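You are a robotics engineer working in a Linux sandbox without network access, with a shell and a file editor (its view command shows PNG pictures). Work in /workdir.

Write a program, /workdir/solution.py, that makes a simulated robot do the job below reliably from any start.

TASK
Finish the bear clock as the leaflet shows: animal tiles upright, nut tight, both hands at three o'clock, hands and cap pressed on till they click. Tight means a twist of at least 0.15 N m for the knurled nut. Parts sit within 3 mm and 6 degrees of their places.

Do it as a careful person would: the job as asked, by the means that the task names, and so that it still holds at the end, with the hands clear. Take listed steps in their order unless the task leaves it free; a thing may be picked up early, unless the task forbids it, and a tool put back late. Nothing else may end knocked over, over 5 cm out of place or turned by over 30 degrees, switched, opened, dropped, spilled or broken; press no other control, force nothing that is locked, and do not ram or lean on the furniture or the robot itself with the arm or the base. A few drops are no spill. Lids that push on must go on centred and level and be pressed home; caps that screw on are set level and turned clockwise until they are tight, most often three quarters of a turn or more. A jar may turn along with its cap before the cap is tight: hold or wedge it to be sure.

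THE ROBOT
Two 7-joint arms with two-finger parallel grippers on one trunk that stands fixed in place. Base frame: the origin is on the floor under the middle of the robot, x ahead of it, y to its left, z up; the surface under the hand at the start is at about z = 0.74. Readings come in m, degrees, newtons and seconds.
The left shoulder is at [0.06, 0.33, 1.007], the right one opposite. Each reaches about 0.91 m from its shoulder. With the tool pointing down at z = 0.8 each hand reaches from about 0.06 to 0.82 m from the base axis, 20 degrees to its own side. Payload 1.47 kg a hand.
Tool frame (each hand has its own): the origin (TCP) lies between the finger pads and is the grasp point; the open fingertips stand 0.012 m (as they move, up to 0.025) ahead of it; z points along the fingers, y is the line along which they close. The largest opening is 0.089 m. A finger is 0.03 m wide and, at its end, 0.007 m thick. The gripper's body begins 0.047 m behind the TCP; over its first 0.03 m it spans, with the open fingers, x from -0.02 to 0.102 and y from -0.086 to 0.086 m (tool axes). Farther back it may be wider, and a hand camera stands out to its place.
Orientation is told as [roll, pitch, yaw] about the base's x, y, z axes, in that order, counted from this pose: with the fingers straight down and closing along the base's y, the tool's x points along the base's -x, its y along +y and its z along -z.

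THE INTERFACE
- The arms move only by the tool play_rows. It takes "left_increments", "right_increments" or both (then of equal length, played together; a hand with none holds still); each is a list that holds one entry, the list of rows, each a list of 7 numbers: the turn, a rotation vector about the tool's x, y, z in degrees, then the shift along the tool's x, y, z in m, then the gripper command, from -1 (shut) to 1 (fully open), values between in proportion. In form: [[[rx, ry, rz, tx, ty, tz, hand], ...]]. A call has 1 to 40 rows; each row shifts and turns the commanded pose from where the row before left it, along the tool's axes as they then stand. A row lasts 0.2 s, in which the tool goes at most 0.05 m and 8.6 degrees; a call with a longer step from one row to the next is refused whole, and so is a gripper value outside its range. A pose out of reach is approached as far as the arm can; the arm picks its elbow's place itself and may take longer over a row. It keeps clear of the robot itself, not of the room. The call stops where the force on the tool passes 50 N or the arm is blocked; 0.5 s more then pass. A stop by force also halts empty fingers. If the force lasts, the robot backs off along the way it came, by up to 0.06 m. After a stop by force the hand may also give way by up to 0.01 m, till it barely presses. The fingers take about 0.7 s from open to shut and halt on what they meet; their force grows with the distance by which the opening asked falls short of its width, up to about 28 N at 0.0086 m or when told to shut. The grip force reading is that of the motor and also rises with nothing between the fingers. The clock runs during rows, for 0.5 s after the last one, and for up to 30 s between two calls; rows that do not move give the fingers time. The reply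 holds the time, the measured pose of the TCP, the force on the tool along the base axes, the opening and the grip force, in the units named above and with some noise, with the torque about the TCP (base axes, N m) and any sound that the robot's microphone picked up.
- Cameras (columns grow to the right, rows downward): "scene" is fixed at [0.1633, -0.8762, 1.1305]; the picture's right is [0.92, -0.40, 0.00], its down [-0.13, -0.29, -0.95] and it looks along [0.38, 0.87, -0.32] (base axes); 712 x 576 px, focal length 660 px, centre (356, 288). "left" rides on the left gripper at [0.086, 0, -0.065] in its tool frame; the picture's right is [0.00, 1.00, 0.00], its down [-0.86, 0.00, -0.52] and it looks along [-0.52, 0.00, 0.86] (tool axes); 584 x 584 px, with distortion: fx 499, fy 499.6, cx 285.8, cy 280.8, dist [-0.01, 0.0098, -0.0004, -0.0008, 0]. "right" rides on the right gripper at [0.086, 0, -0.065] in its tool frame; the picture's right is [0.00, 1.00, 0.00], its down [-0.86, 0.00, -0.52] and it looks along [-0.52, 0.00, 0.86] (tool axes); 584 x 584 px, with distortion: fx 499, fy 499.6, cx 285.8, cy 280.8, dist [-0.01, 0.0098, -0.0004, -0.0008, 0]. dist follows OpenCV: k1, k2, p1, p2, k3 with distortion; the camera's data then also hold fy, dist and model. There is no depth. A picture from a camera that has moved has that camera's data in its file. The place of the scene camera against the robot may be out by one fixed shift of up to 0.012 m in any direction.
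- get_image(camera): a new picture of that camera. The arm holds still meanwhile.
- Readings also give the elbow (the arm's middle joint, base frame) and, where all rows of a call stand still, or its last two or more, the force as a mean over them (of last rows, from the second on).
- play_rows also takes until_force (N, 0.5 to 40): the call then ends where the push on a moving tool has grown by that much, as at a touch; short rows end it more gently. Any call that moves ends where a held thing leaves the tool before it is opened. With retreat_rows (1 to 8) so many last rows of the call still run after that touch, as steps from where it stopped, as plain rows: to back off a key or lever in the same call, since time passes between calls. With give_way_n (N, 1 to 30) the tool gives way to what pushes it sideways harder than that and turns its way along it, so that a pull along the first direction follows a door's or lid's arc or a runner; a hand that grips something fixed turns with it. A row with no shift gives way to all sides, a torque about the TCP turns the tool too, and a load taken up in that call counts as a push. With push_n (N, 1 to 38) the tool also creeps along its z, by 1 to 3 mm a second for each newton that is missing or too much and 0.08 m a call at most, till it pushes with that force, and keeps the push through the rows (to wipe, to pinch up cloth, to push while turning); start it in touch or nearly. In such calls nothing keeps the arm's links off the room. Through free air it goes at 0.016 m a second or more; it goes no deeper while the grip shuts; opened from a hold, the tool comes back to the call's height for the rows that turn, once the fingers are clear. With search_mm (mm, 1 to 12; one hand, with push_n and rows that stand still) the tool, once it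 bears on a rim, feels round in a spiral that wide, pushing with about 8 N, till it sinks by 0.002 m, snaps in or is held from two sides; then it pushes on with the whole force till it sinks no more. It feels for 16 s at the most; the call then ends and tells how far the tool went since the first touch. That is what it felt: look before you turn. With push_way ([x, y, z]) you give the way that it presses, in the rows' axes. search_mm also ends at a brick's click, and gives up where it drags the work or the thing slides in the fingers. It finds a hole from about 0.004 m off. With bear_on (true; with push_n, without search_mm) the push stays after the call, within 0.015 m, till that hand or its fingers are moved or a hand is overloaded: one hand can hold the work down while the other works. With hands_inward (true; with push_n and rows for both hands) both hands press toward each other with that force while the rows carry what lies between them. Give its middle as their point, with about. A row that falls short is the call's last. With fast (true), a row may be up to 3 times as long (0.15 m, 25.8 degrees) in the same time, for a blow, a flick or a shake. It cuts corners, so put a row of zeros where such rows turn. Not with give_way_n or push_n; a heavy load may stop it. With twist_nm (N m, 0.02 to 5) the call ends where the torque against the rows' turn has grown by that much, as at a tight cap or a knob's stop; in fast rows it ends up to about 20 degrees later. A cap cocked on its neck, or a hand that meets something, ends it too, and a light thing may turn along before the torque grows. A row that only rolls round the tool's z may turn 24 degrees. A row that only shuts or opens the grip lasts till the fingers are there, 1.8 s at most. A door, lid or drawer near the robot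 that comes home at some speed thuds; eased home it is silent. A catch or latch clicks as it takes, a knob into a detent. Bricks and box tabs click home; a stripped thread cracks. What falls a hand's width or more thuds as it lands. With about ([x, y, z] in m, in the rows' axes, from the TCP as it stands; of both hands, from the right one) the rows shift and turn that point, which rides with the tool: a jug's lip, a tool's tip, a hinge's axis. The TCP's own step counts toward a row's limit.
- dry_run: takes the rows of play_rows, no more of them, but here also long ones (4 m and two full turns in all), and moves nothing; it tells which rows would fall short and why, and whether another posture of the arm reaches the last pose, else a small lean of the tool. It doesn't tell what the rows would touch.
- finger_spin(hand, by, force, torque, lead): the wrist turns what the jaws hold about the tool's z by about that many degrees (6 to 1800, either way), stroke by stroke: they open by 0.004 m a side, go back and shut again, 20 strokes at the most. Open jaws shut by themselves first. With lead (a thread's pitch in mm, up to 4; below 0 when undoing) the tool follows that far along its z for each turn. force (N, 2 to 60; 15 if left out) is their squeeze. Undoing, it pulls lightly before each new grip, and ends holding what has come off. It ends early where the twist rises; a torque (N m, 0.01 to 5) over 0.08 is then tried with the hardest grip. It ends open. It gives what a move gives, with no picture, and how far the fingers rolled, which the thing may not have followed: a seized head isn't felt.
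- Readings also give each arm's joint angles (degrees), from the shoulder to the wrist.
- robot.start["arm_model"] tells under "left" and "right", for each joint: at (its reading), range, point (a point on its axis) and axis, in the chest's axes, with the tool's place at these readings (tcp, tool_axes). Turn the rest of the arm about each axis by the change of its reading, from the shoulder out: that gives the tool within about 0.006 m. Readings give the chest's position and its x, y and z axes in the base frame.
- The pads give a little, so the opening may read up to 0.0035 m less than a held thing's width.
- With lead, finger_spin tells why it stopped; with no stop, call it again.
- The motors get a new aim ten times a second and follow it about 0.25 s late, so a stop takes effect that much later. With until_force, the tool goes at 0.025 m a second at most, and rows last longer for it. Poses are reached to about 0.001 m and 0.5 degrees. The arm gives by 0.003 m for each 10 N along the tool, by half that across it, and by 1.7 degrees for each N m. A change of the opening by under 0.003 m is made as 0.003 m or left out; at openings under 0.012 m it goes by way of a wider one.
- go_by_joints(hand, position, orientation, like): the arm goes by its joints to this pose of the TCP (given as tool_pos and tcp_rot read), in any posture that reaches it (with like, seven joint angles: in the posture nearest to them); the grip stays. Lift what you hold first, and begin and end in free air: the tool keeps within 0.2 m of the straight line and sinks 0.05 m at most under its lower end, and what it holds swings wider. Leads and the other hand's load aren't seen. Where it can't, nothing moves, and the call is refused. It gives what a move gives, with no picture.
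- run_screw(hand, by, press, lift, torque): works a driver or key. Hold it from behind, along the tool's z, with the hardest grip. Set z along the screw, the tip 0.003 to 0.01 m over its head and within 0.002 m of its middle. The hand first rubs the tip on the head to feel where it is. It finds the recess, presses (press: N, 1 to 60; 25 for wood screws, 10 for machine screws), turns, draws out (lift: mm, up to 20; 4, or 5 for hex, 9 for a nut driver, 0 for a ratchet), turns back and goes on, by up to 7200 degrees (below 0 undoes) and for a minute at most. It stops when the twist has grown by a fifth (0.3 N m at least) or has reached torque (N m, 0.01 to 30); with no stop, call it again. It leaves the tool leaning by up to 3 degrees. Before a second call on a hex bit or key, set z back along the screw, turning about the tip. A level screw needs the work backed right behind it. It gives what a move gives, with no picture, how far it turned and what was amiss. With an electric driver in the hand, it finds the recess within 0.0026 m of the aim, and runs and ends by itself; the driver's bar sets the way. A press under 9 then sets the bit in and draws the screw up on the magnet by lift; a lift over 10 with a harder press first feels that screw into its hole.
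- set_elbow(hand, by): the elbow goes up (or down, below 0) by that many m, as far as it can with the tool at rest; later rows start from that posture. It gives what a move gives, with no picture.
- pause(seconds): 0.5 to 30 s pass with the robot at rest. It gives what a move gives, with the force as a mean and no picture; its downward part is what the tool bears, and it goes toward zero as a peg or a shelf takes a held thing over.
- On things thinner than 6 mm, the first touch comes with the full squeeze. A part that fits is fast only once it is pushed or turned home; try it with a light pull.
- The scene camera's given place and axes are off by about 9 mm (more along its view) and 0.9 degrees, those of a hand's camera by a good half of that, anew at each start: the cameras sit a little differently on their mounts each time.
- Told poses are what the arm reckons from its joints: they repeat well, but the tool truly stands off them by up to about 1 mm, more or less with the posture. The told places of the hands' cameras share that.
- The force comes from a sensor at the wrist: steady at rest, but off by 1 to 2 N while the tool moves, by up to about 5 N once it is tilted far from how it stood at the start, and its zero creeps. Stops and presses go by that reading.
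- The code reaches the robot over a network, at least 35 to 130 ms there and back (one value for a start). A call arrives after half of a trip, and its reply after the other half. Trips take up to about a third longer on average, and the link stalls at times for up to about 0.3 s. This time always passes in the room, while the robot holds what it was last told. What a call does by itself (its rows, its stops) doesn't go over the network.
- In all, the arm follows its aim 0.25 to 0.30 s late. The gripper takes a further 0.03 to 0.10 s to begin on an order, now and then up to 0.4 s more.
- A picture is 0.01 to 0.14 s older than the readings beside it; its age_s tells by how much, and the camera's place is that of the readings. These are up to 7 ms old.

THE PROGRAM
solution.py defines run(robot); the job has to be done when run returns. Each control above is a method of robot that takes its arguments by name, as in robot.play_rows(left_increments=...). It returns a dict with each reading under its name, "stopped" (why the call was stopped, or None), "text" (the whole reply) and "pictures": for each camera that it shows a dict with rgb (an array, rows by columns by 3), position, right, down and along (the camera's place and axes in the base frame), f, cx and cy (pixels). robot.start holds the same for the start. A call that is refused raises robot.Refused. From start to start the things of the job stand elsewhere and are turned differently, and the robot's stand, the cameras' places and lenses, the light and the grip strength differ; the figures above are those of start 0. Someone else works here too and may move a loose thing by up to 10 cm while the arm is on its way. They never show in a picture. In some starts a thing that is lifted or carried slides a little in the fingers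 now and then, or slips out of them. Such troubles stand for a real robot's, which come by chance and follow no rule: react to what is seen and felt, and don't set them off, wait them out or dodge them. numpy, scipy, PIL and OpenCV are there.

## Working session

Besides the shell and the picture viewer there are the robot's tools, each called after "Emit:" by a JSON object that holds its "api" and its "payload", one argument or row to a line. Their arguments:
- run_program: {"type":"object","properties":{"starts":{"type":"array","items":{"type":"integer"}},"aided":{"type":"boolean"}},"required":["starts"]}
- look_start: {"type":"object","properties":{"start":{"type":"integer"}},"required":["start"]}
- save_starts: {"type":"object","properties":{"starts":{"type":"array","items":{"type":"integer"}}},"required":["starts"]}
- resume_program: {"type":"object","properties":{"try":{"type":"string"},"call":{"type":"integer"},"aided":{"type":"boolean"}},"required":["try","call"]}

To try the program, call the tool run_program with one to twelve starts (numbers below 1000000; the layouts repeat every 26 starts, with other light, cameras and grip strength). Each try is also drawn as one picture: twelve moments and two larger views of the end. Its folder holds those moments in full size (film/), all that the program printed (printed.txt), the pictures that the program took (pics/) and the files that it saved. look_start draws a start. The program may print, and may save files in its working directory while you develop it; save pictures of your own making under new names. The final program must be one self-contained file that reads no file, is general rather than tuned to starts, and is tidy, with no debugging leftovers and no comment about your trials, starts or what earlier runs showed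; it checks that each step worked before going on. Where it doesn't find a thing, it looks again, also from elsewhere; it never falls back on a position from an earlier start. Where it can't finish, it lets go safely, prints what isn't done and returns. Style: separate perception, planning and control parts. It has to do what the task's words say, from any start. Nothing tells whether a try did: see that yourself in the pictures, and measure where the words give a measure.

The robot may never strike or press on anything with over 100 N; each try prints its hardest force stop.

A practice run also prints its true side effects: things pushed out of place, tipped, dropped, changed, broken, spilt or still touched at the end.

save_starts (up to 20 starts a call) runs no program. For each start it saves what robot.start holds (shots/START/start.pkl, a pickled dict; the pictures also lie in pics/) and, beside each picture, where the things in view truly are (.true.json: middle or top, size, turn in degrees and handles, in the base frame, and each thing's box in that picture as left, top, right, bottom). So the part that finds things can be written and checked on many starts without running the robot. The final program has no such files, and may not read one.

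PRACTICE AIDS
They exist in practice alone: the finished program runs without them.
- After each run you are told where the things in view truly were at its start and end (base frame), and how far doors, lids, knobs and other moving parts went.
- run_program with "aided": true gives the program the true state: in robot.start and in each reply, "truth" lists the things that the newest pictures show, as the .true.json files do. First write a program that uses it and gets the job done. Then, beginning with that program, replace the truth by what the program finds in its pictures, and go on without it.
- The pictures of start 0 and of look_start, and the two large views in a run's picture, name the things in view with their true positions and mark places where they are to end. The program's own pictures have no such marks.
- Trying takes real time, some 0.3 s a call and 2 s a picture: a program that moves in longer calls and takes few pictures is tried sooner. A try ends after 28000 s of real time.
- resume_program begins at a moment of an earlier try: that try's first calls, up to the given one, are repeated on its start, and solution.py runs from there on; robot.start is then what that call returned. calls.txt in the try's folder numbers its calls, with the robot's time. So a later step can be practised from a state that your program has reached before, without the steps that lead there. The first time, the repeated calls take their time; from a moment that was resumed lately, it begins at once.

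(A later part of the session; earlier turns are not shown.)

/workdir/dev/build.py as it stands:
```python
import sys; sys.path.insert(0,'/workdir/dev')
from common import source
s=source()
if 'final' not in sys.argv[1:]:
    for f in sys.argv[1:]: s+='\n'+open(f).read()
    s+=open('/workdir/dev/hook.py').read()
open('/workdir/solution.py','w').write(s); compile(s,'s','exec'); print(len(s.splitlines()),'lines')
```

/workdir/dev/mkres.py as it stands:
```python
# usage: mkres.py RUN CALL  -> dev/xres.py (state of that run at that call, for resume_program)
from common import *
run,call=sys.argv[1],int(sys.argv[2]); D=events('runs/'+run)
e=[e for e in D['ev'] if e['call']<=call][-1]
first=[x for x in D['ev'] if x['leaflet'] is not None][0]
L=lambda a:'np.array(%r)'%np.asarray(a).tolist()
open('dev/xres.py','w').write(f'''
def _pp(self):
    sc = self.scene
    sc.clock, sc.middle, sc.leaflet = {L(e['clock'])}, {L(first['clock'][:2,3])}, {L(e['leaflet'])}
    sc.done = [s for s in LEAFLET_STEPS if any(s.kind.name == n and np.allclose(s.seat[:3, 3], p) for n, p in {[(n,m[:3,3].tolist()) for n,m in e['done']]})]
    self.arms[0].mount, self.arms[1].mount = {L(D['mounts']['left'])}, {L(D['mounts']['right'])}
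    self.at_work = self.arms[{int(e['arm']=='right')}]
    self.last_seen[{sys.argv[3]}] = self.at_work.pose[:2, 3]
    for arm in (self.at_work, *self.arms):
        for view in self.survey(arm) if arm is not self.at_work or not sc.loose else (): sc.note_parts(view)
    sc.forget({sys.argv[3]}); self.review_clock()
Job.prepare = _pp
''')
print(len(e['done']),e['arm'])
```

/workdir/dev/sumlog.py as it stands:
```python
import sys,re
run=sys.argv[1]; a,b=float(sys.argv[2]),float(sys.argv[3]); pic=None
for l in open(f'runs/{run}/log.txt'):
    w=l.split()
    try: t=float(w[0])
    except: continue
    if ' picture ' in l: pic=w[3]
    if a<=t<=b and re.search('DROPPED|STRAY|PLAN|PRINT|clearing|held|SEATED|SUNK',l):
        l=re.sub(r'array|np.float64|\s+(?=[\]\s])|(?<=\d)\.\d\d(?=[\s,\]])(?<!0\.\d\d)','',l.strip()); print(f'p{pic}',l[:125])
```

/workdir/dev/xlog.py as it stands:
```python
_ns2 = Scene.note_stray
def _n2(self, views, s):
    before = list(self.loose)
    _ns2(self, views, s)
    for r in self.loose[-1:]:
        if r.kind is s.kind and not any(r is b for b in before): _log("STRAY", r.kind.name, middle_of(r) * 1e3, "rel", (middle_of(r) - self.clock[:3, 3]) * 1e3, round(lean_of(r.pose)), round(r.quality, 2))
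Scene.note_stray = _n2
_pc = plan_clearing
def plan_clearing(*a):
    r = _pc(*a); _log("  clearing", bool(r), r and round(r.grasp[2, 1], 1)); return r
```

```bash
cd /workdir; python dev/mkres.py 068_start19 649 CAP && python dev/build.py dev/xlog.py dev/xres.py; cat dev/t66.py | head -60; cat dev/t43.py | head -60
```

```text
16 right
2294 lines
from t27 import *
from collections import Counter
rng=np.random.default_rng(int(sys.argv[1])); cnt=Counter()
for n in range(int(sys.argv[2])):
    s=rng.integers(26); arms,sc=setup(s); k=rng.choice([14,15,15]); st=S.LEAFLET_STEPS[k]
    for e in S.LEAFLET_STEPS[:k]:
        c=[p for p in sc.loose if p.kind is e.kind]
        if c: sc.loose=[p for p in sc.loose if p is not c[0]]
        sc.done.append(e)
    src=[p for p in sc.loose if p.kind is st.kind]
    sc.loose=[p for p in sc.loose if p.kind is not st.kind]; kind=st.kind
    where=rng.choice(['dial','table'])
    for _ in range(500):
        a=rng.uniform(0,7); r=rng.uniform(.03,.08)
        xy=sc.clock[:2,3]+r*np.array((np.cos(a),np.sin(a)))
        if where=='table':
            xy=src[0].pose[:2,3]+(sc.clock[:2,3]-src[0].pose[:2,3])*rng.uniform(0,.6)+rng.normal(0,.025,2)
            if np.linalg.norm(xy-sc.clock[:2,3])<.14: continue
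        lie=S.frame(rotation=S.turn('y',6))@S.upturned(kind)
        pose=S.resting(kind,S.flat_pose(*xy,0,rng.uniform(0,360))@lie,float(sc.surface_at(xy)))
        pts=S.apply(S.shifted(pose,z=.002),np.concatenate([S.cloud_of(kind),np.linspace((0,0,.002),(kind.blade,0,.002),12)]))
        if S.distance_to(sc.obstacles(),pts).min()>0.0005: break
    part=S.Sighting(kind,pose,1); sc.loose.append(part); t=time.time()
    p=S.plan_righting(arms,sc,part); r='right' if p else ''
    if not p: p=S.plan_clearing(arms,sc,part); r='clear' if p else 'NONE'
    tool=p and p.part.pose@p.grasp
    print(s,kind.name,where,np.round((xy-sc.middle)*1e3),round(S.yaw_of(pose)),r,p and (p.arm.name,round(p.cost,1),np.round(p.target[:3,3],3),round(S.lean_of(p.target)),round(180-S.lean_of(tool)),round(180-S.lean_of(p.target@p.grasp)),routes(p,sc)),f'{time.time()-t:.1f}s',flush=True)
    cnt[where,r]+=1
print(sorted((f'{a} {c}',n) for (a,c),n in cnt.items()))
from t42 import *
from collections import Counter
if sys.argv[1]=='0':
  for run,arms,sc,part in cases():
    t=time.time(); p=S.plan_clearing(arms,sc,part); print(run,p and (p.arm.name,round(p.cost,1),(p.part.pose@p.grasp)[:3,2],p.target[:3,3]),f'{time.time()-t:.1f}s')
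rng=np.random.default_rng(int(sys.argv[1])); cnt=Counter()
for n in range(int(sys.argv[2])):
    s=rng.integers(26); arms,sc=setup(s); k=rng.integers(2,14); st=S.LEAFLET_STEPS[k]
    for e in S.LEAFLET_STEPS[:k]:
        c=[p for p in sc.loose if p.kind is e.kind]
        if c: sc.loose=[p for p in sc.loose if p is not c[0]]
        sc.done.append(e)
    sc.loose=[p for p in sc.loose if p.kind is not st.kind]; kind=st.kind
    where=rng.choice(['dial','ring','table']); pitch=rng.choice([90,90,180])
    for _ in range(500):
        a=rng.uniform(0,7); r={'dial':rng.uniform(.03,.08),'ring':rng.uniform(.08,.125),'table':rng.uniform(.155,.3)}[where]
        xy=sc.clock[:2,3]+r*np.array((np.cos(a),np.sin(a)))
        lie=S.frame(rotation=S.turn('y',pitch))@S.flat_pose(0,0,-.007,0)
        pose=S.resting(kind,S.flat_pose(*xy,0,rng.uniform(0,360))@lie,float(sc.surface_at(xy)))
        if S.distance_to(sc.obstacles(),S.apply(S.shifted(pose,z=.001),S.cloud_of(kind))).min()>0.0005: break
    part=S.Sighting(kind,pose,1); sc.loose.append(part)
    r='right' if S.plan_righting(arms,sc,part) else 'clear' if S.plan_clearing(arms,sc,part) else 'NONE'
    cnt[where,int(pitch),r]+=1
print(sorted((f'{a} {b} {c}',n) for (a,b,c),n in cnt.items()))
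```

Emit:
{"api": "resume_program", "payload": {
  "try": "068_start19",
  "call": 649
}}

```text
start 19: the program ran to its end; ended at 1774 s after 226 calls; force stops 0; side effects: none; picture: runs/070_start19/film.png
truly, at the start (base frame, m): cow hour tile middle [0.651, 0.107, 0.747], turned -174.0 degrees; flower tile middle [0.545, -0.283, 0.747], turned -45.0 degrees; flower tile middle [0.603, 0.096, 0.747], turned -99.0 degrees; hen hour tile middle [0.535, -0.36, 0.747], turned 50.0 degrees; flower tile middle [0.787, 0.176, 0.747], turned -92.0 degrees; piglet hour tile middle [0.693, -0.276, 0.747], turned 101.0 degrees; flower tile middle [0.571, 0.156, 0.747], turned -72.0 degrees; flower tile middle [0.638, -0.349, 0.747], turned 86.0 degrees; panda hour tile middle [0.718, 0.176, 0.747], turned -139.0 degrees; flower tile middle [0.771, -0.266, 0.747], turned -49.0 degrees; flower tile middle [0.91, 0.206, 0.747], turned -148.0 degrees; flower tile middle [0.845, -0.332, 0.747], turned -68.0 degrees; rosette middle [0.506, 0.201, 0.744], turned -64.0 degrees; knurled nut middle [0.712, 0.325, 0.746], turned -134.0 degrees; short clock hand middle [0.481, -0.429, 0.745], turned -10.0 degrees; long clock hand middle [0.666, -0.477, 0.745], turned -40.0 degrees
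truly, at the end (base frame, m): cow hour tile middle [0.684, -0.197, 0.772], turned -90.0 degrees; flower tile middle [0.631, -0.183, 0.772], turned 0.0 degrees; flower tile middle [0.593, -0.04, 0.772], turned -90.0 degrees; hen hour tile middle [0.789, -0.092, 0.772], turned -90.0 degrees; flower tile middle [0.631, -0.001, 0.772], turned -90.0 degrees; piglet hour tile middle [0.578, -0.093, 0.772], turned -90.0 degrees; flower tile middle [0.593, -0.145, 0.772], turned -90.0 degrees; flower tile middle [0.736, -0.183, 0.772], turned 90.0 degrees; panda hour tile middle [0.683, 0.013, 0.772], turned -90.0 degrees; flower tile middle [0.774, -0.144, 0.772], turned 0.0 degrees; flower tile middle [0.735, 0.0, 0.772], turned 180.0 degrees; flower tile middle [0.774, -0.039, 0.772], turned -90.0 degrees; rosette middle [0.683, -0.091, 0.774], turned -90.0 degrees; knurled nut middle [0.683, -0.092, 0.785], turned 129.0 degrees; short clock hand middle [0.683, -0.113, 0.797], turned -90.0 degrees; long clock hand middle [0.716, -0.092, 0.808], turned -91.0 degrees
1432 cap: it no longer lies as it did
1460 cap: it no longer lies as it did
1555 cap: it no longer lies as it did
1582 cap: it no longer lies as it did
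1774 The clock is finished.
sim time 1773.7 calls 226
```

```bash
cd /workdir; python dev/sumlog.py 070_start19 0 3000 | grep -v -E "held|SUNK" | cut -c1-220 | head -80; python dev/mkres.py 068_start23 386 LONG_HAND && python dev/build.py dev/xlog.py dev/xres.py; (OMP_NUM_THREADS=1 python dev/t66.py 2 60 > out/t66.txt 2>&1; OMP_NUM_THREADS=1 python dev/t43.py 1 60 > out/t43.txt 2>&1 ) > /dev/null 2>&1 &
```

```text
p16 1418.8 STRAY cap [ 749.6 -213 747] rel [ 66 -120.9 -23] 90 0.66
p16 1418.8 clearing False None
p16 1418.8 PLAN cap drag ('right', ([ 743, -212]), 'tilt', 29, 'cost', (1.43)) 3.4s
p17 1431.6 PRINT cap: it no longer lies as it did
p22 1451.1 STRAY cap [ 749 -212 747.1] rel [ 66 -120.87 -22] 89 0.65
p22 1451.1 clearing False None
p22 1451.1 PLAN cap drag ('right', ([ 743, -212]), 'tilt', -29, 'cost', (1.43)) 3.5s
p23 1459.8 PRINT cap: it no longer lies as it did
p28 1478.3 STRAY cap [ 749 -212 747] rel [ 66 -121 -23] 90 0.67
p28 1478.3 clearing False None
p28 1478.3 PLAN cap drag ('right', ([ 742, -212.]), 'tilt', 58, 'cost', (2.41)) 3.4s
p33 1510.2 STRAY cap [ 749 -212 747.1] rel [ 66 -121 -22] 89 0.64
p33 1510.2 clearing False None
p33 1510.2 PLAN cap drag ('right', ([ 743, -212]), 'tilt', 29, 'cost', (1.36)) 3.6s
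p38 1541.9 STRAY cap [ 748 -212 746] rel [ 65 -121 -23] 92 0.66
p38 1541.9 clearing False None
p38 1541.9 PLAN cap drag ('right', ([ 742.5 , -212]), 'tilt', 30, 'cost', (1.43)) 3.7s
p39 1554.9 PRINT cap: it no longer lies as it did
p44 1573.0 STRAY cap [ 749 -213 746] rel [ 66.9 -121 -23] 91 0.62
p44 1573.0 clearing False None
p44 1573.0 PLAN cap drag ('right', ([ 743, -212]), 'tilt', -30, 'cost', (1.35)) 3.2s
p45 1581.9 PRINT cap: it no longer lies as it did
p50 1600.0 STRAY cap [ 748 -213 746] rel [ 66 -121 -23] 92 0.64
p50 1600.0 clearing False None
p50 1600.0 PLAN cap drag ('right', ([ 742, -212]), 'tilt', 29, 'cost', (3.42)) 3.5s
p55 1632.6 STRAY cap [ 749 -215 746] rel [ 66 -123 -23] 91 0.69
p55 1632.6 clearing False None
p55 1632.6 PLAN cap drag ('right', ([ 742, -214]), 'tilt', 28, 'cost', (0.87)) 3.3s
p60 1664.8 STRAY cap [ 747 -224 746] rel [ 64 -132 -23] 90 0.9
p60 1664.8 clearing True -1.0
p60 1664.8 PLAN cap lay ('right', ([ 740.8 , -224]), 'tilt', 0, 'cost', (2.94)) 2.8s
p65 1702.5 STRAY cap [ 505 -243 746] rel [-176 -151 -23] 90 0.9
p65 1702.5 PLAN cap lay ('right', ([ 499, -243]), 'tilt', 90, 'cost', (1.36)) 0.1s
p70 1740.0 STRAY cap [ 750.05 -268 746] rel [ 67 -176 -23] 0 0.9
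p71 1745.4 PLAN cap seat ('right', ([ 750.04, -268]), 'tilt', 0, 'cost', (0.57)) 0.1s
p74 1766.7 SEATED True cap [-0.1 0.49 1 0.07 -0.21 -0.68] 1.0
p75 1773.7 PRINT The clock is finished.
14 right
2294 lines
```

```bash
cd /workdir; cat dev/src/20_perception.py | sed -n 380,744p
```

```text
    outline, _ = part_contours(part.kind, apply(inverse(part.pose), view.eye))
    return view.sees(apply(part.pose, outline.points)).mean()


def best_fit(view, kind, guesses, spread, **options):
    """Of the fits from several guesses, the one that most edges speak for."""
    fits = [fit_part(view, kind, guess, spread, **options) for guess in guesses]
    return max(fits, key=lambda fit: (fit.quality - 0.55) * (0.3 + share_in_sight(view, fit)))


def fit_in_seat(view, kind, seat):
    turns = {"hand": range(-90, 91, 6), "nut": (-10, 0, 10)}.get(kind.shape, (0,))
    return best_fit(view, kind, [seat @ flat_pose(0, 0, 0, yaw) for yaw in turns], (2, 2, 2, 1, 1, 8))


RESTING = (3, 3, 0.2, 0.1, 0.1, 8)               # spread of a part that lies on a known surface
TIPPED = (3, 3, 0.5, 2, 2, 8)                    # of one that has fallen over there
ASLANT = (4, 4, 4, 8, 8, 8)                      # of one that may lie anyhow
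NEARBY = ((0, 0), *circle(0.0025, 6))            # shifts that allow for the two arms' seeing things a little apart


def peaks_of(image, size, least):
    smooth = cv2.GaussianBlur(cv2.blur(image, (size, size)), None, 2)
    spots = np.argwhere((smooth >= cv2.dilate(smooth, np.ones((size, size)))) & (smooth > least))
    kept = []
    for spot in spots:
        if all(np.linalg.norm(spot - other) > size for other in kept):
            kept.append(spot)
    return [tuple(spot) for spot in kept]


def find_parts(view, xs, ys, free):
    """All parts that lie on the table within the ranges xs, ys. `free` tells which points show bare table."""
    cell = 0.0015
    points = at_height(grid(np.arange(*xs, cell), np.arange(*ys, cell)), TABLE_Z + 0.009)
    seen = view.sees(points) & free(points)
    if seen.sum() < 400:
        return []
    logs = log_colour(cv2.GaussianBlur(view.rgb, None, 0.7))
    top = sample(logs, view.project(points))
    table = np.median(top[seen], 0)
    top = np.where(seen[..., None], top, table)
    light = cv2.medianBlur(np.clip(40 * top.mean(-1), 0, 255).astype(np.uint8), 41) / 40
    tint = chroma(top - table)
    striking = np.maximum(np.clip((np.linalg.norm(tint, axis=-1) - 0.15) / 0.1, 0, 1),
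                          np.clip((top.mean(-1) - light - 0.12) / 0.15, 0, 1)).astype(np.float32)
    found = []

    def accept(hint):
        fit = fit_part(view, hint.kind, hint.pose, RESTING)
        if fit.quality > 0.5 and share_in_sight(view, fit) > 0.85 and not is_misread(view, fit):
            found.append(fit._replace(quality=max(fit.quality, hint.quality)) if hint.kind.marks else fit)

    def unclaimed(point):
        return not any(hidden_by(part_boxes(s.kind, s.pose), view.eye, point[None])[0] for s in found)

    for spot in peaks_of(striking, 15, 0.45):
        face = read_face(view, frame(toward_eye(view, points[spot], TABLE_Z + 0.011) * (1, 1, 0) + (0, 0, TABLE_Z)))
        if face.quality > 0.6 and unclaimed(points[spot]):
            accept(face)
    for kind in FITTINGS:
        mask = likeness(chroma(logs - table), kind)
        size = int((0.6 * kind.blade or kind.width) / cell) | 1
        for spot in peaks_of(likeness(tint, kind), size, 0.1 if kind.blade else 0.4):
            if unclaimed(points[spot]):
                middle = toward_eye(view, points[spot], TABLE_Z + (0.003 if kind.blade else kind.height / 2))
                place = frame((*middle[:2], TABLE_Z))
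                outline = search_outline(view, mask, kind, place, 0.004 + 0.25 * kind.blade)
                if outline.quality > 0.55:
                    accept(outline)
    return found


# ---- Parts that have been dropped -----------------------------------------------------

DIAL_OVER_TABLE = np.array([0.67, 0.61, 0.48], np.float32)       # the difference of their log colours


def colour_mask(view, kind, clock, bare):
    """From 0 to 1, how much each pixel has a kind's colour. `bare` are points at which the table shows."""
    logs = log_colour(cv2.GaussianBlur(view.rgb, None, 0.7))
    rim = np.round(view.project(apply(clock, at_height(circle(DIAL_RADIUS, 90), 0)))).astype(np.int32)
    on_dial = cv2.fillPoly(np.zeros(logs.shape[:2], np.uint8), [rim], 1) > 0
    dial = np.median(logs[on_dial] if on_dial.any() else logs.reshape(-1, 3), 0)
    table = np.median(sample(logs, view.project(bare)), 0) if len(bare) > 30 else dial - DIAL_OVER_TABLE
    if kind.colour != WHITE:
        return likeness(chroma(logs - table), kind, least=0.45)
    logs -= np.where(on_dial[..., None], dial, table)
    tint, light = cv2.GaussianBlur(chroma(logs), None, 1.5), logs.mean(-1)
    paler = np.maximum(likeness(tint, kind, least=0.15), (light - 0.1) / 0.2)
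    greyer = np.maximum((tint[..., 1] - 0.02) / 0.025, (-light - 0.3) / 0.2)     # a bluer top and darker sides
    return np.where(on_dial, greyer, paler).clip(0, 1) * (np.linalg.norm(tint, axis=-1) < 0.25)


def likely_places(view, mask, kind, places):
    """The few places at which the mask has a patch about as large as the part."""
    def share(*radii):
        return sample(mask, view.project(places[:, None] + at_height(circle(radii * 8, 16), kind.height / 2))).mean(1)

    inner, outer = share(0.002, 0.006), share(kind.radius + 0.008, kind.radius + 0.012)
    return [frame(places[best]) for best in np.argsort(outer - inner)[:8] if inner[best] - outer[best] > 0.15]


def ways_to_lie(view, kind, mask, places, likely):
    """For each way in which a part may lie: its spread, and the poses that are worth a try.

    Faces are looked for at all the places, outlines at the likely ones.
    """
    def clearest(hints, count):
        return sorted((hint for hint in hints if hint.kind is kind), key=lambda hint: -hint.quality)[:count]

    def aslant(hints, *rises):
        return [swung(hint, toward_eye(view, middle_of(hint), middle_of(hint)[2] + rise), (*lean, 0))
                for hint, rise, lean in product(hints, rises, ((0, 0), *circle(np.radians(20), 6)))]

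    reach = 0.006 + 0.25 * kind.blade
    if kind.shape == "tile":
        hints = clearest([read_face(view, frame(place)) for place in places], 2)
    else:
        hints = clearest([search_outline(view, mask, kind, place, reach) for place in likely], 2)
    yield RESTING, [hint.pose for hint in hints]
    yield ASLANT, aslant(hints, -0.005, 0, 0.006, 0.013, 0.022, 0.033, 0.044)
    if kind.blade:                                                       # upturned, it rests on its hub and its tip
        hints = [hint._replace(pose=hint.pose @ frame(rotation=turn("y", 6)) @ upturned(kind)) for hint in hints]
        yield TIPPED, [swung(hint, middle_of(hint), (0, 0, yaw)) for hint in hints for yaw in np.radians((-4, 0, 4))]
        yield ASLANT, aslant(hints, -0.005, 0, 0.006, 0.013, 0.022)
        for roll, pitch in product((-90, 90), (2, -14)):                 # on its side, its tip may rest on a tile
            lie = frame((-0.4 * kind.blade, 0, kind.width / 2), turn("xy", (roll, pitch)))
            hints = clearest([search_outline(view, mask, kind, place, reach, lie) for place in likely[:3]], 2)
            yield TIPPED, [hint.pose @ frame((slide, 0, 0)) for hint in hints for slide in (-0.002, 0, 0.002)]
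    for pitch in (90, -90, 180) if kind.shape in ("tile", "nut", "cap") else ():
        lie = resting(kind, frame(rotation=turn("y", pitch)) @ flat_pose(0, 0, -kind.height / 2, kind.flats[0]), 0)
        hints = clearest([search_outline(view, mask, kind, place, 0.009, lie) for place in likely], 1)
        yield TIPPED, [swung(hint, middle_of(hint) + slide * hint.pose[:3, 2], (0, 0, yaw))
                       for hint, slide, yaw in product(hints, MM * np.arange(-4, 5, 2), np.radians((-12, 0, 12)))]
        if kind.shape == "tile":                                         # it may have sunk into a pocket, or lean
            yield ASLANT, aslant(hints, -0.005, 0)


def is_misread(view, part):
    """Whether the top of a part belies its pose: a face is seen on an upright tile, and a bore on an upturned cap."""
    if part.kind is CAP:
        top = middle_of(part) + (0, 0, CAP.height / 2)
        middle, rim = (view.colours_at(top + at_height(circle(radius, 12), 0)).mean(1) for radius in (0.001, 0.0045))
        return lean_of(part.pose) < 135 and middle.min() < 0.6 * np.median(rim)
    place = frame((*middle_of(part)[:2], apply(part.pose, cloud_of(part.kind))[:, 2].min()))
    return has_fallen_over(part.pose) and read_face(view, place).quality > SURE


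def swung(part, middle, rotation):
    """A part's pose, turned by a rotation vector about its middle and with that middle put elsewhere."""
    return nudge((*middle, *rotation)) @ shifted(part.pose, *-middle_of(part))


def agreed(views, part, spread):
    """A sighting fitted to several views in turn, with the quality that they give it together."""
    for view in views * 2:
        part = fit_part(view, part.kind, part.pose, spread)
    quality = np.mean([fit_part(view, part.kind, part.pose, (0.3, 0.3, 0.3, 1, 1, 1)).quality for view in views])
    return part._replace(quality=quality - (0.06 if spread is ASLANT else 0))


# ---- A part in the fingers ------------------------------------------------------------

def fit_held(view, kind, held):
    """Where a part is in the fingers, given where it was. Between the pads it can only slide, pitch and spin."""
    across = unit(inverse(held)[:3, 1] * (1, 1, 0))
    axes = frame((0, 0, kind.height / 2), np.array([np.cross(across, (0, 0, 1)), across, (0, 0, 1)]).T)
    spin = {"nut": 4, "hand": 2}.get(kind.shape, 1)
    best = fit_part(view, kind, view.tool @ held, (1.0, 0.6, 0.5, 0.3, 1.5, spin), axes=axes)
    if best.quality < SURE:
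        starts = [view.tool @ shifted(held, x=slide, z=slide) @ axes @ frame(rotation=turn("y", pitch)) @ inverse(axes)
                  for slide in np.arange(-0.0075, 0.008, 0.0015) for pitch in (-16, 0, 16)]
        slid = best_fit(view, kind, starts, (4, 0.6, 4, 0.3, 8, spin), axes=axes)
        slid = fit_part(view, kind, slid.pose, (2, 0.6, 2, 0.3, 3, spin), axes=axes)
        best = slid if slid.quality > best.quality + 0.25 else best
    return best._replace(pose=inverse(view.tool) @ best.pose)


# ---- What is known of the table -------------------------------------------------------

@dataclass
class Scene:
    clock: np.ndarray
    middle: np.ndarray = None                    # where the clock stood at first; the room is told from there
    leaflet: np.ndarray = None
    loose: list = field(default_factory=list)    # sightings of the parts that lie about
    done: list = field(default_factory=list)     # steps whose part is in its place
    tried: list = field(default_factory=list)    # tool poses of grasps that have failed

    def walls(self):
        x, y = self.clock[:2, 3] if self.middle is None else self.middle
        return [Box(frame(), (x + ROOM_AHEAD, -2, 0), (2, 2, 2)), Box(frame(), (-2, y + ROOM_LEFT, 0), (2, 2, 2)),
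                Box(frame(), (-2, -2, 0), (2, y - ROOM_RIGHT, TABLE_Z + 0.08))]

    def leaflet_box(self):
        """The leaflet or, until it is found, all the space in which it may stand."""
        half = LEAFLET_HALF_WIDTH if self.leaflet is not None else 0.31
        foot = self.leaflet if self.leaflet is not None else frame((*self.clock[:2, 3] + (0.14, 0), TABLE_Z))
        sheet = foot @ frame(rotation=turn("y", np.degrees(np.arctan(LEAFLET_SLOPE))))
        return Box(sheet, (-0.003, -half, 0), (0.2, half, LEAFLET_HEIGHT * np.hypot(1, LEAFLET_SLOPE)))

    def clock_body(self):
        ears = [cylinder(self.clock @ frame((*ear, 0)), EAR_RADIUS, -CLOCK_HEIGHT, 0) for ear in EARS]
        return [cylinder(self.clock, CLOCK_RADIUS, -CLOCK_HEIGHT, 0), *ears]

    def on_clock(self, margin=0.0015):
        parts = [box for step in self.done for box in part_boxes(step.kind, self.clock @ step.seat, margin)]
        return [cylinder(self.clock, 0.003 + margin, 0, SPINDLE_HEIGHT), *parts]

    def obstacles(self, apart_from=None):
        """All that an arm could run into; the table comes first."""
        parts = [box for part in self.loose if part is not apart_from for box in part_boxes(part.kind, part.pose, 0)]
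        return [Box(frame(), (-2, -2, 0), (2, 2, TABLE_Z)), *self.walls(), self.leaflet_box(),
                *self.clock_body(), *self.on_clock(0), *parts]

    def surface_at(self, xy):
        """The height of the clock's top where it stands, and the table's elsewhere."""
        return np.where(distance_to(self.clock_body(), at_height(xy, TABLE_Z + 0.01)) < 0, self.clock[2, 3], TABLE_Z)

    def lacking(self, kind):
        """How many parts of a kind are neither in their places nor known to lie about."""
        needed = sum(step.kind is kind for step in LEAFLET_STEPS)
        return needed - sum(known.kind is kind for known in self.done + self.loose)

    def forget(self, kind):
        self.loose = [part for part in self.loose if part.kind is not kind]

    def has_found(self, kind):
        """Whether all parts of a kind are accounted for beyond doubt."""
        return self.lacking(kind) <= 0 and not any(part.kind is kind and is_doubtful(part) for part in self.loose)

    def is_threaded(self, kind, pose):
        """Whether a part at this pose has the spindle in its hole."""
        below_tip = pose[2, 3] < self.clock[2, 3] + SPINDLE_HEIGHT
        return kind.shape != "tile" and below_tip and gap_between(pose, self.clock) < 0.004

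    def shows_table(self, view, points):
        leaflet = [] if self.leaflet is None else [self.leaflet_box()]
        solid = [*self.walls(), *leaflet, *self.clock_body()]
        return ((distance_to(solid, points) > 0.003) & ~hidden_by(leaflet, view.eye, points)
                & (distance_to(solid, toward_eye(view, points, self.clock[2, 3])) > 0.002))

    def note_clock(self, view, guess=None, blockers=()):
        """Bring the clock's pose up to date from a picture. Returns its pose as this picture has it, or None."""
        guess, blockers = self.clock if guess is None else guess, [*self.on_clock(), *blockers]

        def level(pose):
            return flat_pose(*pose[:2, 3], self.clock[2, 3], yaw_of(pose))

        def starts():
            yield from (shifted(guess, *offset) for offset in (*NEARBY, *circle(0.005, 12)))
            rough = fit_clock(view, guess, blockers, rough=True)
            if rough is not None:
                yield level(rough)

        for start in starts():
            clock = fit_clock(view, start, blockers)
            if clock is not None:
                self.clock = level(clock)
                return clock
        return None

    def note_parts(self, view):
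        """Bring the list of the parts on the table up to date from a picture. Strays stay as they are listed."""
        x, y = self.middle
        strays = [part for part in self.loose if not lies_on_table(part.pose)]
        found = find_parts(view, (x - ROOM_BEHIND, x + ROOM_AHEAD), (y - ROOM_RIGHT, y + ROOM_LEFT),
                           lambda points: self.shows_table(view, points))
        found = strays + [new for new in found if not any(overlap(new, stray) for stray in strays)]
        for old in self.loose:
            if any(overlap(old, new) for new in found):
                continue
            around = apply(old.pose, at_height(circle(old.kind.radius + 0.004, 12), 0.005))
            in_sight = view.sees(around).all() and self.shows_table(view, around).all()
            if in_sight and view.pixels_per_metre(around[0]) > 1200:
                old = fit_part(view, old.kind, old.pose, RESTING)
                if old.quality < 0.5:
                    continue
            found.append(old)
        self.loose = found
        self.loose = [part for part in found if not (is_doubtful(part) and self.lacking(part.kind) < 0)]

    def stray_fits(self, view, kind, near, reach):
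        """The best fit, with its spread, for each way in which a part may lie within reach of a spot."""
        spots = (near + grid(*[np.arange(-0.14, 0.141, 0.01)] * 2)).reshape(-1, 2)
        places = at_height(spots, self.surface_at(spots))
        places = places[view.sees(places + (0, 0, 0.01), border=25) & (spots[:, 0] > self.middle[0] - ROOM_BEHIND)]
        bare = places[self.shows_table(view, places)]
        known = [(step.kind, self.clock @ step.seat) for step in self.done]
        known += [part[:2] for part in self.loose if part.quality > SURE]
        alike = [box for other, pose in known if other.colour == kind.colour or pose[2, 3] < TABLE_Z + 0.01
                 for box in part_boxes(other, pose)]
        solid = [box for other, pose in known if "tile" in (kind.shape, other.shape)
                 for box in part_boxes(other, pose, 0)]
        free = distance_to([*self.walls(), self.leaflet_box(), *alike], places + (0, 0, 0.005)) > 0.006
        places = places[free & (np.abs(places[:, :2] - near).max(1) < reach)]
        if not len(places):
            return []
        mask = colour_mask(view, kind, self.clock, bare)
        level = distance_to(solid if kind.shape == "tile" else [], places + (0, 0, 0.005)) > 0.003
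        fits = [(best_fit(view, kind, guesses, spread, reach=0.002), spread) for spread, guesses
                in ways_to_lie(view, kind, mask, places, likely_places(view, mask, kind, places[level])) if guesses]
        return [(fit, spread) for fit, spread in fits if not is_misread(view, fit)
                and distance_to(alike, middle_of(fit)[None])[0] > 0.002 and distance_to(solid, core_of(fit)).min() > 0]

    def suspect(self, view, kind, near):
        """A sighting of a missing part that calls for a closer look, or None."""
        if kind.shape in ("nut", "hand", "cap"):                         # one view cannot tell whether these stand
            seen = [part for part in self.loose if part.kind is kind and not is_doubtful(part)]
            if seen:
                self.forget(kind)
                return max(seen, key=lambda part: part.quality)
        fits = self.stray_fits(view, kind, near, 0.15) if self.lacking(kind) > 0 else []
        return max((fit for fit, _ in fits if fit.quality > 0.45), key=lambda fit: fit.quality, default=None)

    def note_stray(self, views, suspect):
        """List a suspected part, lying in the way that fits all the views best."""
        fits = [agreed(views, *fit) for view in views
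                for fit in self.stray_fits(view, suspect.kind, middle_of(suspect)[:2], 0.015 + suspect.kind.blade)]
        fits = [fit for fit in fits if fit.quality > 0.5 and not any(is_misread(view, fit) for view in views)]
        if fits:
            best = max(fits, key=lambda fit: fit.quality)
            self.loose = [part for part in self.loose if part.quality > SURE or not overlap(part, best)] + [best]

    def claim(self, view, part):
        """Strike a part off the loose ones, and tell its exact pose from a close picture."""
        flat = lies_on_table(part.pose)
        self.loose = [other for other in self.loose if other is not part]
        if flat:
            self.note_parts(view)
        seen = [other for other in self.loose if other.kind is part.kind and gap_between(other.pose, part.pose) < 0.005]
        fit = seen[0] if seen else best_fit(view, part.kind, [shifted(part.pose, *shift) for shift in NEARBY], RESTING)
        pose = nearest_twin(part.kind, fit.pose, part.pose)
        if fit.quality < 0.5 or angle_between(pose, part.pose) > 10 or flat and is_misread(view, fit):
            raise Trouble("it no longer lies as it did")
        self.loose = [other for other in self.loose if not any(other is same for same in seen)]
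        return flat_pose(*pose[:2, 3], TABLE_Z, yaw_of(pose)) if flat else pose

    def is_seated(self, view, kind, seat, degrees):
        """Whether a picture shows a part in its seat, which is given in the clock's frame."""
        clock = self.note_clock(view, blockers=part_boxes(kind, self.clock @ seat))
        if clock is None:
            return False
        seat = clock @ seat
        part = fit_in_seat(view, kind, seat)
        off = inverse(seat) @ part.pose
        turned = 0 if kind in (NUT, CAP) else abs(yaw_of(off))
        sure = part.quality > (0.65 if kind.blade else 0.5) and share_in_sight(view, part) > 0.75
        return sure and np.linalg.norm(off[:3, 3]) < 0.0025 and turned < degrees and lean_of(off) < 5

    def has_turned(self, view, kind, seat):
        """Whether a picture shows a hand's blade pointing off its way. The fingertips may hide the hub."""
        seat = self.clock @ seat
        part = fit_in_seat(view, kind, seat)
        return part.quality > 0.6 and share_in_sight(view, part) > 0.6 and abs(yaw_of(inverse(seat) @ part.pose)) > 4

    def shows_face(self, view, step):
        """Whether a picture of the whole clock shows a step's tile upright in its pocket."""
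        seat = self.clock @ step.seat
        face = read_face(view, seat)
        turned = abs(wrap(yaw_of(face.pose) - yaw_of(seat), step.kind.symmetry))
        return face.kind is step.kind and face.quality > 0.6 and gap_between(face.pose, seat) < 0.004 and turned < 15
```

Emit:
{"api": "resume_program", "payload": {
  "try": "068_start23",
  "call": 386
}}

```text
start 23: the program ran to its end; ended at 1458 s after 243 calls; force stops 0; side effects: none; picture: runs/071_start23/film.png
truly, at the start (base frame, m): cow hour tile middle [0.57, 0.123, 0.747], turned -85.0 degrees; flower tile middle [0.566, -0.213, 0.747], turned -170.0 degrees; flower tile middle [0.529, 0.203, 0.747], turned 134.0 degrees; hen hour tile middle [0.462, -0.334, 0.747], turned -176.0 degrees; flower tile middle [0.804, 0.153, 0.747], turned -88.0 degrees; piglet hour tile middle [0.654, -0.254, 0.747], turned -82.0 degrees; flower tile middle [0.634, 0.158, 0.747], turned -108.0 degrees; flower tile middle [0.586, -0.339, 0.747], turned 6.0 degrees; panda hour tile middle [0.738, 0.147, 0.747], turned -60.0 degrees; flower tile middle [0.74, -0.261, 0.747], turned 109.0 degrees; flower tile middle [0.766, 0.251, 0.747], turned -131.0 degrees; flower tile middle [0.802, -0.315, 0.747], turned 26.0 degrees; rosette middle [0.672, 0.287, 0.744], turned -58.0 degrees; knurled nut middle [0.832, 0.383, 0.746], turned 109.0 degrees; short clock hand middle [0.579, -0.451, 0.745], turned 34.0 degrees; long clock hand middle [0.667, -0.449, 0.745], turned -6.0 degrees
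truly, at the end (base frame, m): cow hour tile middle [0.683, -0.147, 0.772], turned -90.0 degrees; flower tile middle [0.631, -0.133, 0.772], turned 180.0 degrees; flower tile middle [0.774, -0.095, 0.772], turned 90.0 degrees; hen hour tile middle [0.788, -0.042, 0.772], turned -90.0 degrees; flower tile middle [0.63, 0.049, 0.772], turned -90.0 degrees; piglet hour tile middle [0.578, -0.042, 0.772], turned -90.0 degrees; flower tile middle [0.592, -0.094, 0.772], turned -90.0 degrees; flower tile middle [0.736, -0.133, 0.772], turned 0.0 degrees; panda hour tile middle [0.683, 0.063, 0.772], turned -90.0 degrees; flower tile middle [0.592, 0.011, 0.772], turned -180.0 degrees; flower tile middle [0.735, 0.048, 0.772], turned 180.0 degrees; flower tile middle [0.774, 0.01, 0.772], turned 90.0 degrees; rosette middle [0.683, -0.042, 0.774], turned -90.0 degrees; knurled nut middle [0.683, -0.042, 0.785], turned 5.0 degrees; short clock hand middle [0.683, -0.063, 0.797], turned -90.0 degrees; long clock hand middle [0.716, -0.041, 0.808], turned -88.0 degrees
1458 The clock is finished.
sim time 1457.9 calls 243
```

```bash
cd /workdir; python dev/sumlog.py 071_start23 0 3000 | grep -v -E "held|SUNK" | cut -c1-200 | head -70; tail -1 out/t66.txt; tail -1 out/t43.txt
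```

```text
p12 839.6 PLAN pink flower tile drag ('right', ([ 754.5 , -174]), 'tilt', -10, 'cost', (0.46)) 1.3s
p14 859.3 PLAN pink flower tile seat ('right', ([ 761, -188.4]), 'tilt', 52, 'cost', (4.55)) 0.6s
p17 879.7 SEATED True pink flower tile [ 0.6 0.04 0.88 -0.06 -0.14 0.18] 1.0
p21 900.3 STRAY long hand [ 696.2 -124 778] rel [ 13 -82 8] 95 0.75
p21 900.3 clearing False None
p21 900.3 PLAN long hand drag ('right', ([ 699, -127]), 'tilt', -85, 'cost', (0.16)) 3.9s
p26 961.9 STRAY long hand [ 694 -123 777] rel [ 11 -81 7] 94 0.72
p26 961.9 clearing False None
p26 961.9 PLAN long hand drag ('right', ([ 697, -126]), 'tilt', -83, 'cost', (0.16)) 3.6s
p31 1020.7 STRAY long hand [ 695 -123 778] rel [ 12 -81 8] 95 0.77
p31 1020.7 clearing False None
p31 1020.7 PLAN long hand drag ('right', ([ 698, -126]), 'tilt', -83, 'cost', (0.16)) 4.6s
p36 1084.8 STRAY long hand [ 697 -125 777] rel [ 14 -82 7] 91 0.78
p36 1084.8 clearing False None
p36 1084.8 PLAN long hand drag ('right', ([ 701, -128.1]), 'tilt', -77, 'cost', (0.16)) 4.1s
p41 1141.4 STRAY long hand [ 699 -126 777] rel [ 16.5 -84 7] 90 0.77
p41 1141.4 clearing False None
p41 1141.4 PLAN long hand drag ('right', ([ 703, -129]), 'tilt', -75, 'cost', (0.16)) 3.8s
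p46 1199.8 STRAY long hand [ 702 -127 778] rel [ 19 -84 8] 91 0.76
p46 1199.8 clearing False None
p46 1199.8 PLAN long hand drag ('right', ([ 706, -129]), 'tilt', -75, 'cost', (0.16)) 4.3s
p51 1262.9 STRAY long hand [ 694 -118 775] rel [ 11 -76 5] 174 0.97
p51 1262.9 PLAN long hand lay ('right', ([ 694, -117]), 'tilt', 40, 'cost', (2.86)) 0.2s
p56 1329.3 STRAY long hand [ 747. -213.5 745] rel [ 64 -171 -24] 0 0.87
p56 1329.3 PLAN long hand seat ('right', ([ 747. , -213]), 'tilt', 0, 'cost', (1.07)) 0.1s
p59 1373.6 SEATED True long hand [-0.17 -0.21 1 0.2 1 2] 0.84
p61 1386.0 SEATED True long hand [ 0.41 0.09 -0.05 -0.3 -0.42 2.1] 0.91
p61 1386.0 PLAN cap lay ('left', ([871, 231]), 'tilt', 33, 'cost', (3.21)) 0.5s
p67 1425.9 STRAY cap [463 -1 746] rel [-218.9 40.77 -23] 0 0.93
p67 1425.9 PLAN cap seat ('right', ([463, -1]), 'tilt', 0, 'cost', (0.68)) 0.1s
p70 1451.5 SEATED True cap [-0.04 0.24 0.43 0.03 0.04 1] 0.96
p71 1457.9 PRINT The clock is finished.
[('dial NONE', 7), ('dial clear', 14), ('dial right', 10), ('table clear', 3), ('table right', 26)]
[('dial 180 right', 9), ('dial 90 clear', 3), ('dial 90 right', 6), ('ring 180 right', 7), ('ring 90 clear', 4), ('ring 90 right', 8), ('table 180 right', 8), ('table 90 clear', 7), ('table 90 right', 8)]
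```

```bash
cd /workdir; python dev/build.py final; python dev/lint.py; awk 'length>120' solution.py | wc -l; cp solution.py dev/final_7.py; cp -r dev/src dev/src_bak15; md5sum solution.py; diff dev/final_6.py dev/final_7.py | head -220; cat dev/t65.py | head -40
```

```text
2161 lines
unused local knurl in fallen_nut_contour
unused local shape in sideways_hand_outline
unused local centre in spot_clock
unused local square in clock_contour
unused local mount in misfit
unused local clock in misfit
unused local kind in best_fit
unused local spread in best_fit
unused local options in best_fit
unused local seat in fit_in_seat
unused local mask in ways_to_lie
unused local reach in ways_to_lie
unused local lie in ways_to_lie
unused local apart_from in obstacles
unused local kind in forget
unused local suspect in note_stray
unused local tip in gripper_balls
unused local opening in rate_poses
unused local obstacles in rate_poses
unused local above in rate_poses
unused local tried in plan_transfer
unused local release in plan_righting
unused local others in plan_clearing
unused local origin in plan_clearing
unused local grip in play
unused local arm in inspect
unused globals ['run']
long lines []
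0
8aefa5b942f8d010bbb0c0f5d9ba6fa7  solution.py
411a412,418
> def sideways_hand_outline(kind, eye):
>     clouds = [np.concatenate([at_height(shape, z) for z in ends]) for shape, *ends in (body_of(kind), blade_of(kind))]
>     outlines = [convex_outline(cloud, count, eye) for cloud, count in zip(clouds, (56, 60))]
>     return joined(*(selected(outline, ~hidden_by([other], eye, 2 * outline.points - eye))
>                     for outline, other in zip(outlines, part_boxes(kind, frame(), 0)[::-1])))
> 
> 
420a428,430
>     if kind.blade and abs(eye[2]) < 0.45 * np.linalg.norm(eye):
>         outline = sideways_hand_outline(kind, eye)
>         return outline, selected(outline, slice(0))
808c818,819
<     period, lie = (max(kind.symmetry, 1), frame((-0.4 * kind.blade, 0, 0))) if lie is None else (180, lie)
---
>     period = max(kind.symmetry, 1) if lie is None or kind.blade else 180
>     lie = frame((-0.4 * kind.blade, 0, 0)) if lie is None else lie
957a969
>     reach = 0.006 + 0.25 * kind.blade
961c973
<         hints = clearest([search_outline(view, mask, kind, place, 0.006 + 0.25 * kind.blade) for place in likely], 2)
---
>         hints = clearest([search_outline(view, mask, kind, place, reach) for place in likely], 2)
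967a980,983
>         for roll, pitch in product((-90, 90), (2, -14)):                 # on its side, its tip may rest on a tile
>             lie = frame((-0.4 * kind.blade, 0, kind.width / 2), turn("xy", (roll, pitch)))
>             hints = clearest([search_outline(view, mask, kind, place, reach, lie) for place in likely[:3]], 2)
>             yield TIPPED, [hint.pose @ frame((slide, 0, 0)) for hint in hints for slide in (-0.002, 0, 0.002)]
1384a1401
> DRAG_LENGTH = 0.025
1387c1404
< # The arm takes the part with the tool at `grasp` in the part's frame, and carries it to the pose `target`.
---
> # The arm takes the part with the tool at `grasp` in the part's frame, and brings it to the pose `target`.
1449,1450c1466,1467
< def plan_transfer(arms, scene, part, targets, grasps, awkward):
<     """The cheapest way for one arm to carry a part to one of the target poses by one of the grasps, or None."""
---
> def plan_transfer(arms, scene, part, targets, grasps, awkward, shut=False):
>     """The cheapest way for one arm to bring a part to one of the target poses by one of the grasps, or None."""
1452c1469
<     closed, opening = max(pad_gaps(part.kind, grasp) for grasp in grasps)
---
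>     closed, opening = (0.0, 0.0) if shut else max(pad_gaps(part.kind, grasp) for grasp in grasps)
1560c1577
<     tip_heights = (0.0015, middle_of(part)[2] - under[2, 3] - 0.003)
---
>     middle = apply(lie, (0, 0, kind.height / 2))[2]
1568c1585,1587
<         ways = np.array(list(product(headings, ANY_TILT, tip_heights, (-0.009, 0, 0.009))))
---
>         ways = np.array(list(product(headings, ANY_TILT, (0.0015, middle - 0.003), (-0.009, 0, 0.009))))
>         slope = np.sin(np.radians(ways[:, 1]))
>         ways = ways[ways[:, 2] + PAD_HALF_WIDTH * np.abs(slope) + ways[:, 3] * slope < 1.3 * middle]   # a deep hold
1576,1581c1595,1621
< def plan_step(arms, scene, step):
<     """The next transfer for a step, and whether it ends in the seat; (None, False) if there is none."""
<     parts = [part for part in scene.loose if part.kind is step.kind]
<     for part in parts:
<         if has_fallen_over(part.pose):
<             return plan_righting(arms, scene, part) or plan_clearing(arms, scene, part), False
---
> def plan_dragging(arms, scene, part):
>     """A transfer in which an edge of the shut fingertips draws a part by its top toward more room, or None.
> 
>     A hand on its side is drawn across its blade, so that it topples.
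>     """
>     kind, middle = part.kind, middle_of(part)
>     skin = apply(part.pose, cloud_of(kind))
>     skin = skin[np.linalg.norm(skin - middle, axis=1) < kind.width]
>     top = np.array([*skin[skin[:, 2] > skin[:, 2].max() - 0.002, :2].mean(0), skin[:, 2].max()])
>     level, ways = scene.surface_at(middle[:2]), at_height(circle(DRAG_LENGTH, 16), 0)
>     around = [box for box in scene.obstacles(part) if apply(box.pose, box.high)[2] > level + MM]
>     gains = distance_to(around, middle + ways) + distance_to(around, middle + ways / 3)
>     gains += np.abs(ways @ part.pose[:3, 2]) * bool(kind.blade) - (scene.surface_at((middle + ways)[:, :2]) != level)
>     touches, awkward = [], []
>     for heading, tilt, offset in product(range(0, 360, 30), (10, 20, 33, 46, -10, -20), ((0, 0), *circle(0.004, 3))):
>         touches.append(shifted(grasp_pose(kind, heading, tilt, 0, -PAD_HALF_WIDTH * np.sign(tilt)), *offset))
>         awkward.append(abs(np.sin(np.radians(heading))) + (tilt / 35) ** 2 + any(offset))
>     for way in ways[np.argsort(-gains)[:4]]:
>         grasps = inverse(part.pose) @ flat_pose(*top, np.degrees(np.arctan2(way[1], way[0]))) @ np.array(touches)
>         plan = plan_transfer(arms, scene, part, [shifted(part.pose, *way)], grasps, np.array(awkward), shut=True)
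>         if plan:
>             return plan
>     return None
> 
> 
> def plan_upright(arms, scene, parts, step):
>     """For parts that stand on their feet: the transfer to the seat, or to a better place on the table first."""
1584c1624
<         return direct, True
---
>         return direct, "seat"
1588c1628
<         return direct, True
---
>         return direct, "seat"
1591,1592c1631,1647
<         return direct, True
<     return staging, False
---
>         return direct, "seat"
>     return staging, "lay"
> 
> 
> def plan_step(arms, scene, step):
>     """The next transfer for a step, or None, and whether it is to "seat" the part, "lay" it down or "drag" it."""
>     parts = [part for part in scene.loose if part.kind is step.kind]
>     fallen = [part for part in parts if has_fallen_over(part.pose)]
>     if fallen:
>         plan, action = plan_righting(arms, scene, fallen[0]) or plan_clearing(arms, scene, fallen[0]), "lay"
>     else:
>         plan, action = plan_upright(arms, scene, parts, step)
>     if plan is None or sum(gap_between(tried, plan.part.pose) < 0.035 for tried in scene.tried) >= 3:
>         dragging = cheapest(plan_dragging(arms, scene, part) for part in ([plan.part] if plan else fallen or parts))
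>         if dragging:
>             return dragging, "drag"
>     return plan, action
1741a1797
> DRAG_FORCE = 4
1857a1914,1924
>     def approach(self, plan, opening):
>         """Bring the fingers close over a loose part, after a last look at it from above. Returns its pose."""
>         arm, planned = plan.arm, plan.part.pose @ plan.grasp
>         self.last_seen[plan.part.kind] = plan.part.pose[:2, 3]
>         self.scene.tried.append(planned)
>         arm.set_jaw(opening)
>         self.travel(arm, shifted(planned, z=HOVER))
>         pose = self.scene.claim(arm.look(), plan.part)
>         arm.glide(shifted(pose @ plan.grasp, z=0.018))
>         return pose
> 
1859,1861c1926,1927
<         """Close the fingers on a loose part, after a last look at it from above."""
<         arm, kind, scene = plan.arm, plan.part.kind, self.scene
<         self.last_seen[kind] = plan.part.pose[:2, 3]
---
>         """Close the fingers on a loose part."""
>         arm, kind = plan.arm, plan.part.kind
1863,1869c1929,1930
<         arm.set_jaw(opening)
<         scene.tried.append(plan.part.pose @ plan.grasp)
<         self.travel(arm, shifted(plan.part.pose @ plan.grasp, z=HOVER))
<         pose = scene.claim(arm.look(), plan.part)
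<         grasp = pose @ plan.grasp
<         arm.glide(shifted(grasp, z=0.018))
<         if arm.lower(grasp, 5, stride=0.005) > 0.002:
---
>         pose = self.approach(plan, opening)
>         if arm.lower(pose @ plan.grasp, 5, stride=0.005) > 0.002:
1874c1935
<         scene.tried.pop()
---
>         self.scene.tried.pop()
1876a1938,1947
>     def drag(self, plan):
>         """Draw a part that cannot be grasped away with the fingertips, which bear lightly on it."""
>         arm = plan.arm
>         arm.lower(shifted(self.approach(plan, 0.0) @ plan.grasp, z=-0.003), 3)
>         pressed = shifted(arm.aim, z=-ARM_GIVE * DRAG_FORCE)
>         way = paced(pressed, shifted(pressed, *(plan.target - plan.part.pose)[:3, 3]), 0.004)
>         arm.play([pressed, *way], until_force=3 * DRAG_FORCE)
>         arm.rise(HOVER)
>         self.scene.tried.clear()
> 
2028c2099
<                 plan, seats = plan_step(self.arms, self.scene, step)
---
>                 plan, action = plan_step(self.arms, self.scene, step)
2030a2102,2104
>                 if action == "drag":
>                     self.drag(plan)
>                     continue
2032c2106
<                 if seats:
---
>                 if action == "seat":
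# all hypotheses for recorded hand inspections
from t27 import *
import re
K=kinds(S); ims=[]; seen=[]
for run in sorted(glob.glob(sys.argv[1])):
    L=open(run+'/log.txt').read().splitlines(); D=None
    for n,l in enumerate(L):
        if ' STRAY ' not in l or ' hand ' not in l: continue
        j=max(k for k in range(n) if 'suspect' in L[k]); m=re.search(r'suspect (.*) \(array\(\[(.*)\]\)',L[j])
        if not m: continue
        idx=[int(x.split()[3]) for x in L[j:n] if ' picture ' in x]; first=[int(x.split()[3]) for x in L[:j] if ' picture ' in x][-1]
        p=np.array(list(map(float,m[2].split(','))))/1e3
        if any(r==run and np.linalg.norm(q[:2]-p[:2])<.012 for r,q in seen): continue
        seen.append((run,p)); D=D or events(run); e=D['ev'][first]; kind=K[m[1]]
        sc=S.Scene(e['clock'],D['ev'][16]['clock'][:2,3],e['leaflet'],[],[S.Step(K[n],s) for n,s in e['done']])
        views=[view_of(S,D,i) for i in idx]; t=time.time()
        fits=[S.agreed(views,*f) for v in views for f in sc.stray_fits(v,kind,p[:2],0.015+kind.blade)]
        up=max([f for f in fits if S.lean_of(f.pose)<90],key=lambda f:f.quality); dn=max([f for f in fits if S.lean_of(f.pose)>90],key=lambda f:f.quality,default=up)
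        print(run[5:],idx[0],kind.name,np.round((p-sc.clock[:3,3])*1e3),'up',round(up.quality,2),round(S.lean_of(up.pose)),round(S.middle_of(up)[2]*1e3,1),'down',round(dn.quality,2),round(S.lean_of(dn.pose)),round(S.middle_of(dn)[2]*1e3,1),f'{time.time()-t:.0f}s',flush=True)
        b=max(up,dn,key=lambda f:f.quality); v=views[-1]; P=S.apply(b.pose,(0.02,0,0.005)); im=bgr(v,3)
        for u in v.project(S.apply(b.pose,S.joined(*S.part_contours(kind,S.apply(S.inverse(b.pose),v.eye))).points)): cv2.circle(im,tuple(np.round((u+.5)*3-.5).astype(int)),2,(0,255,0),-1)
        im=cv2.resize(crop(im,v.project(P)*3,int(0.045*3*v.pixels_per_metre(P))),(260,260),interpolation=cv2.INTER_AREA); cv2.putText(im,f'{run[14:]} {idx[0]} {S.lean_of(b.pose):.0f}',(2,14),0,.5,(255,0,0),1); ims.append(im)
cv2.imwrite('out/a.png',tile(ims,6))
```

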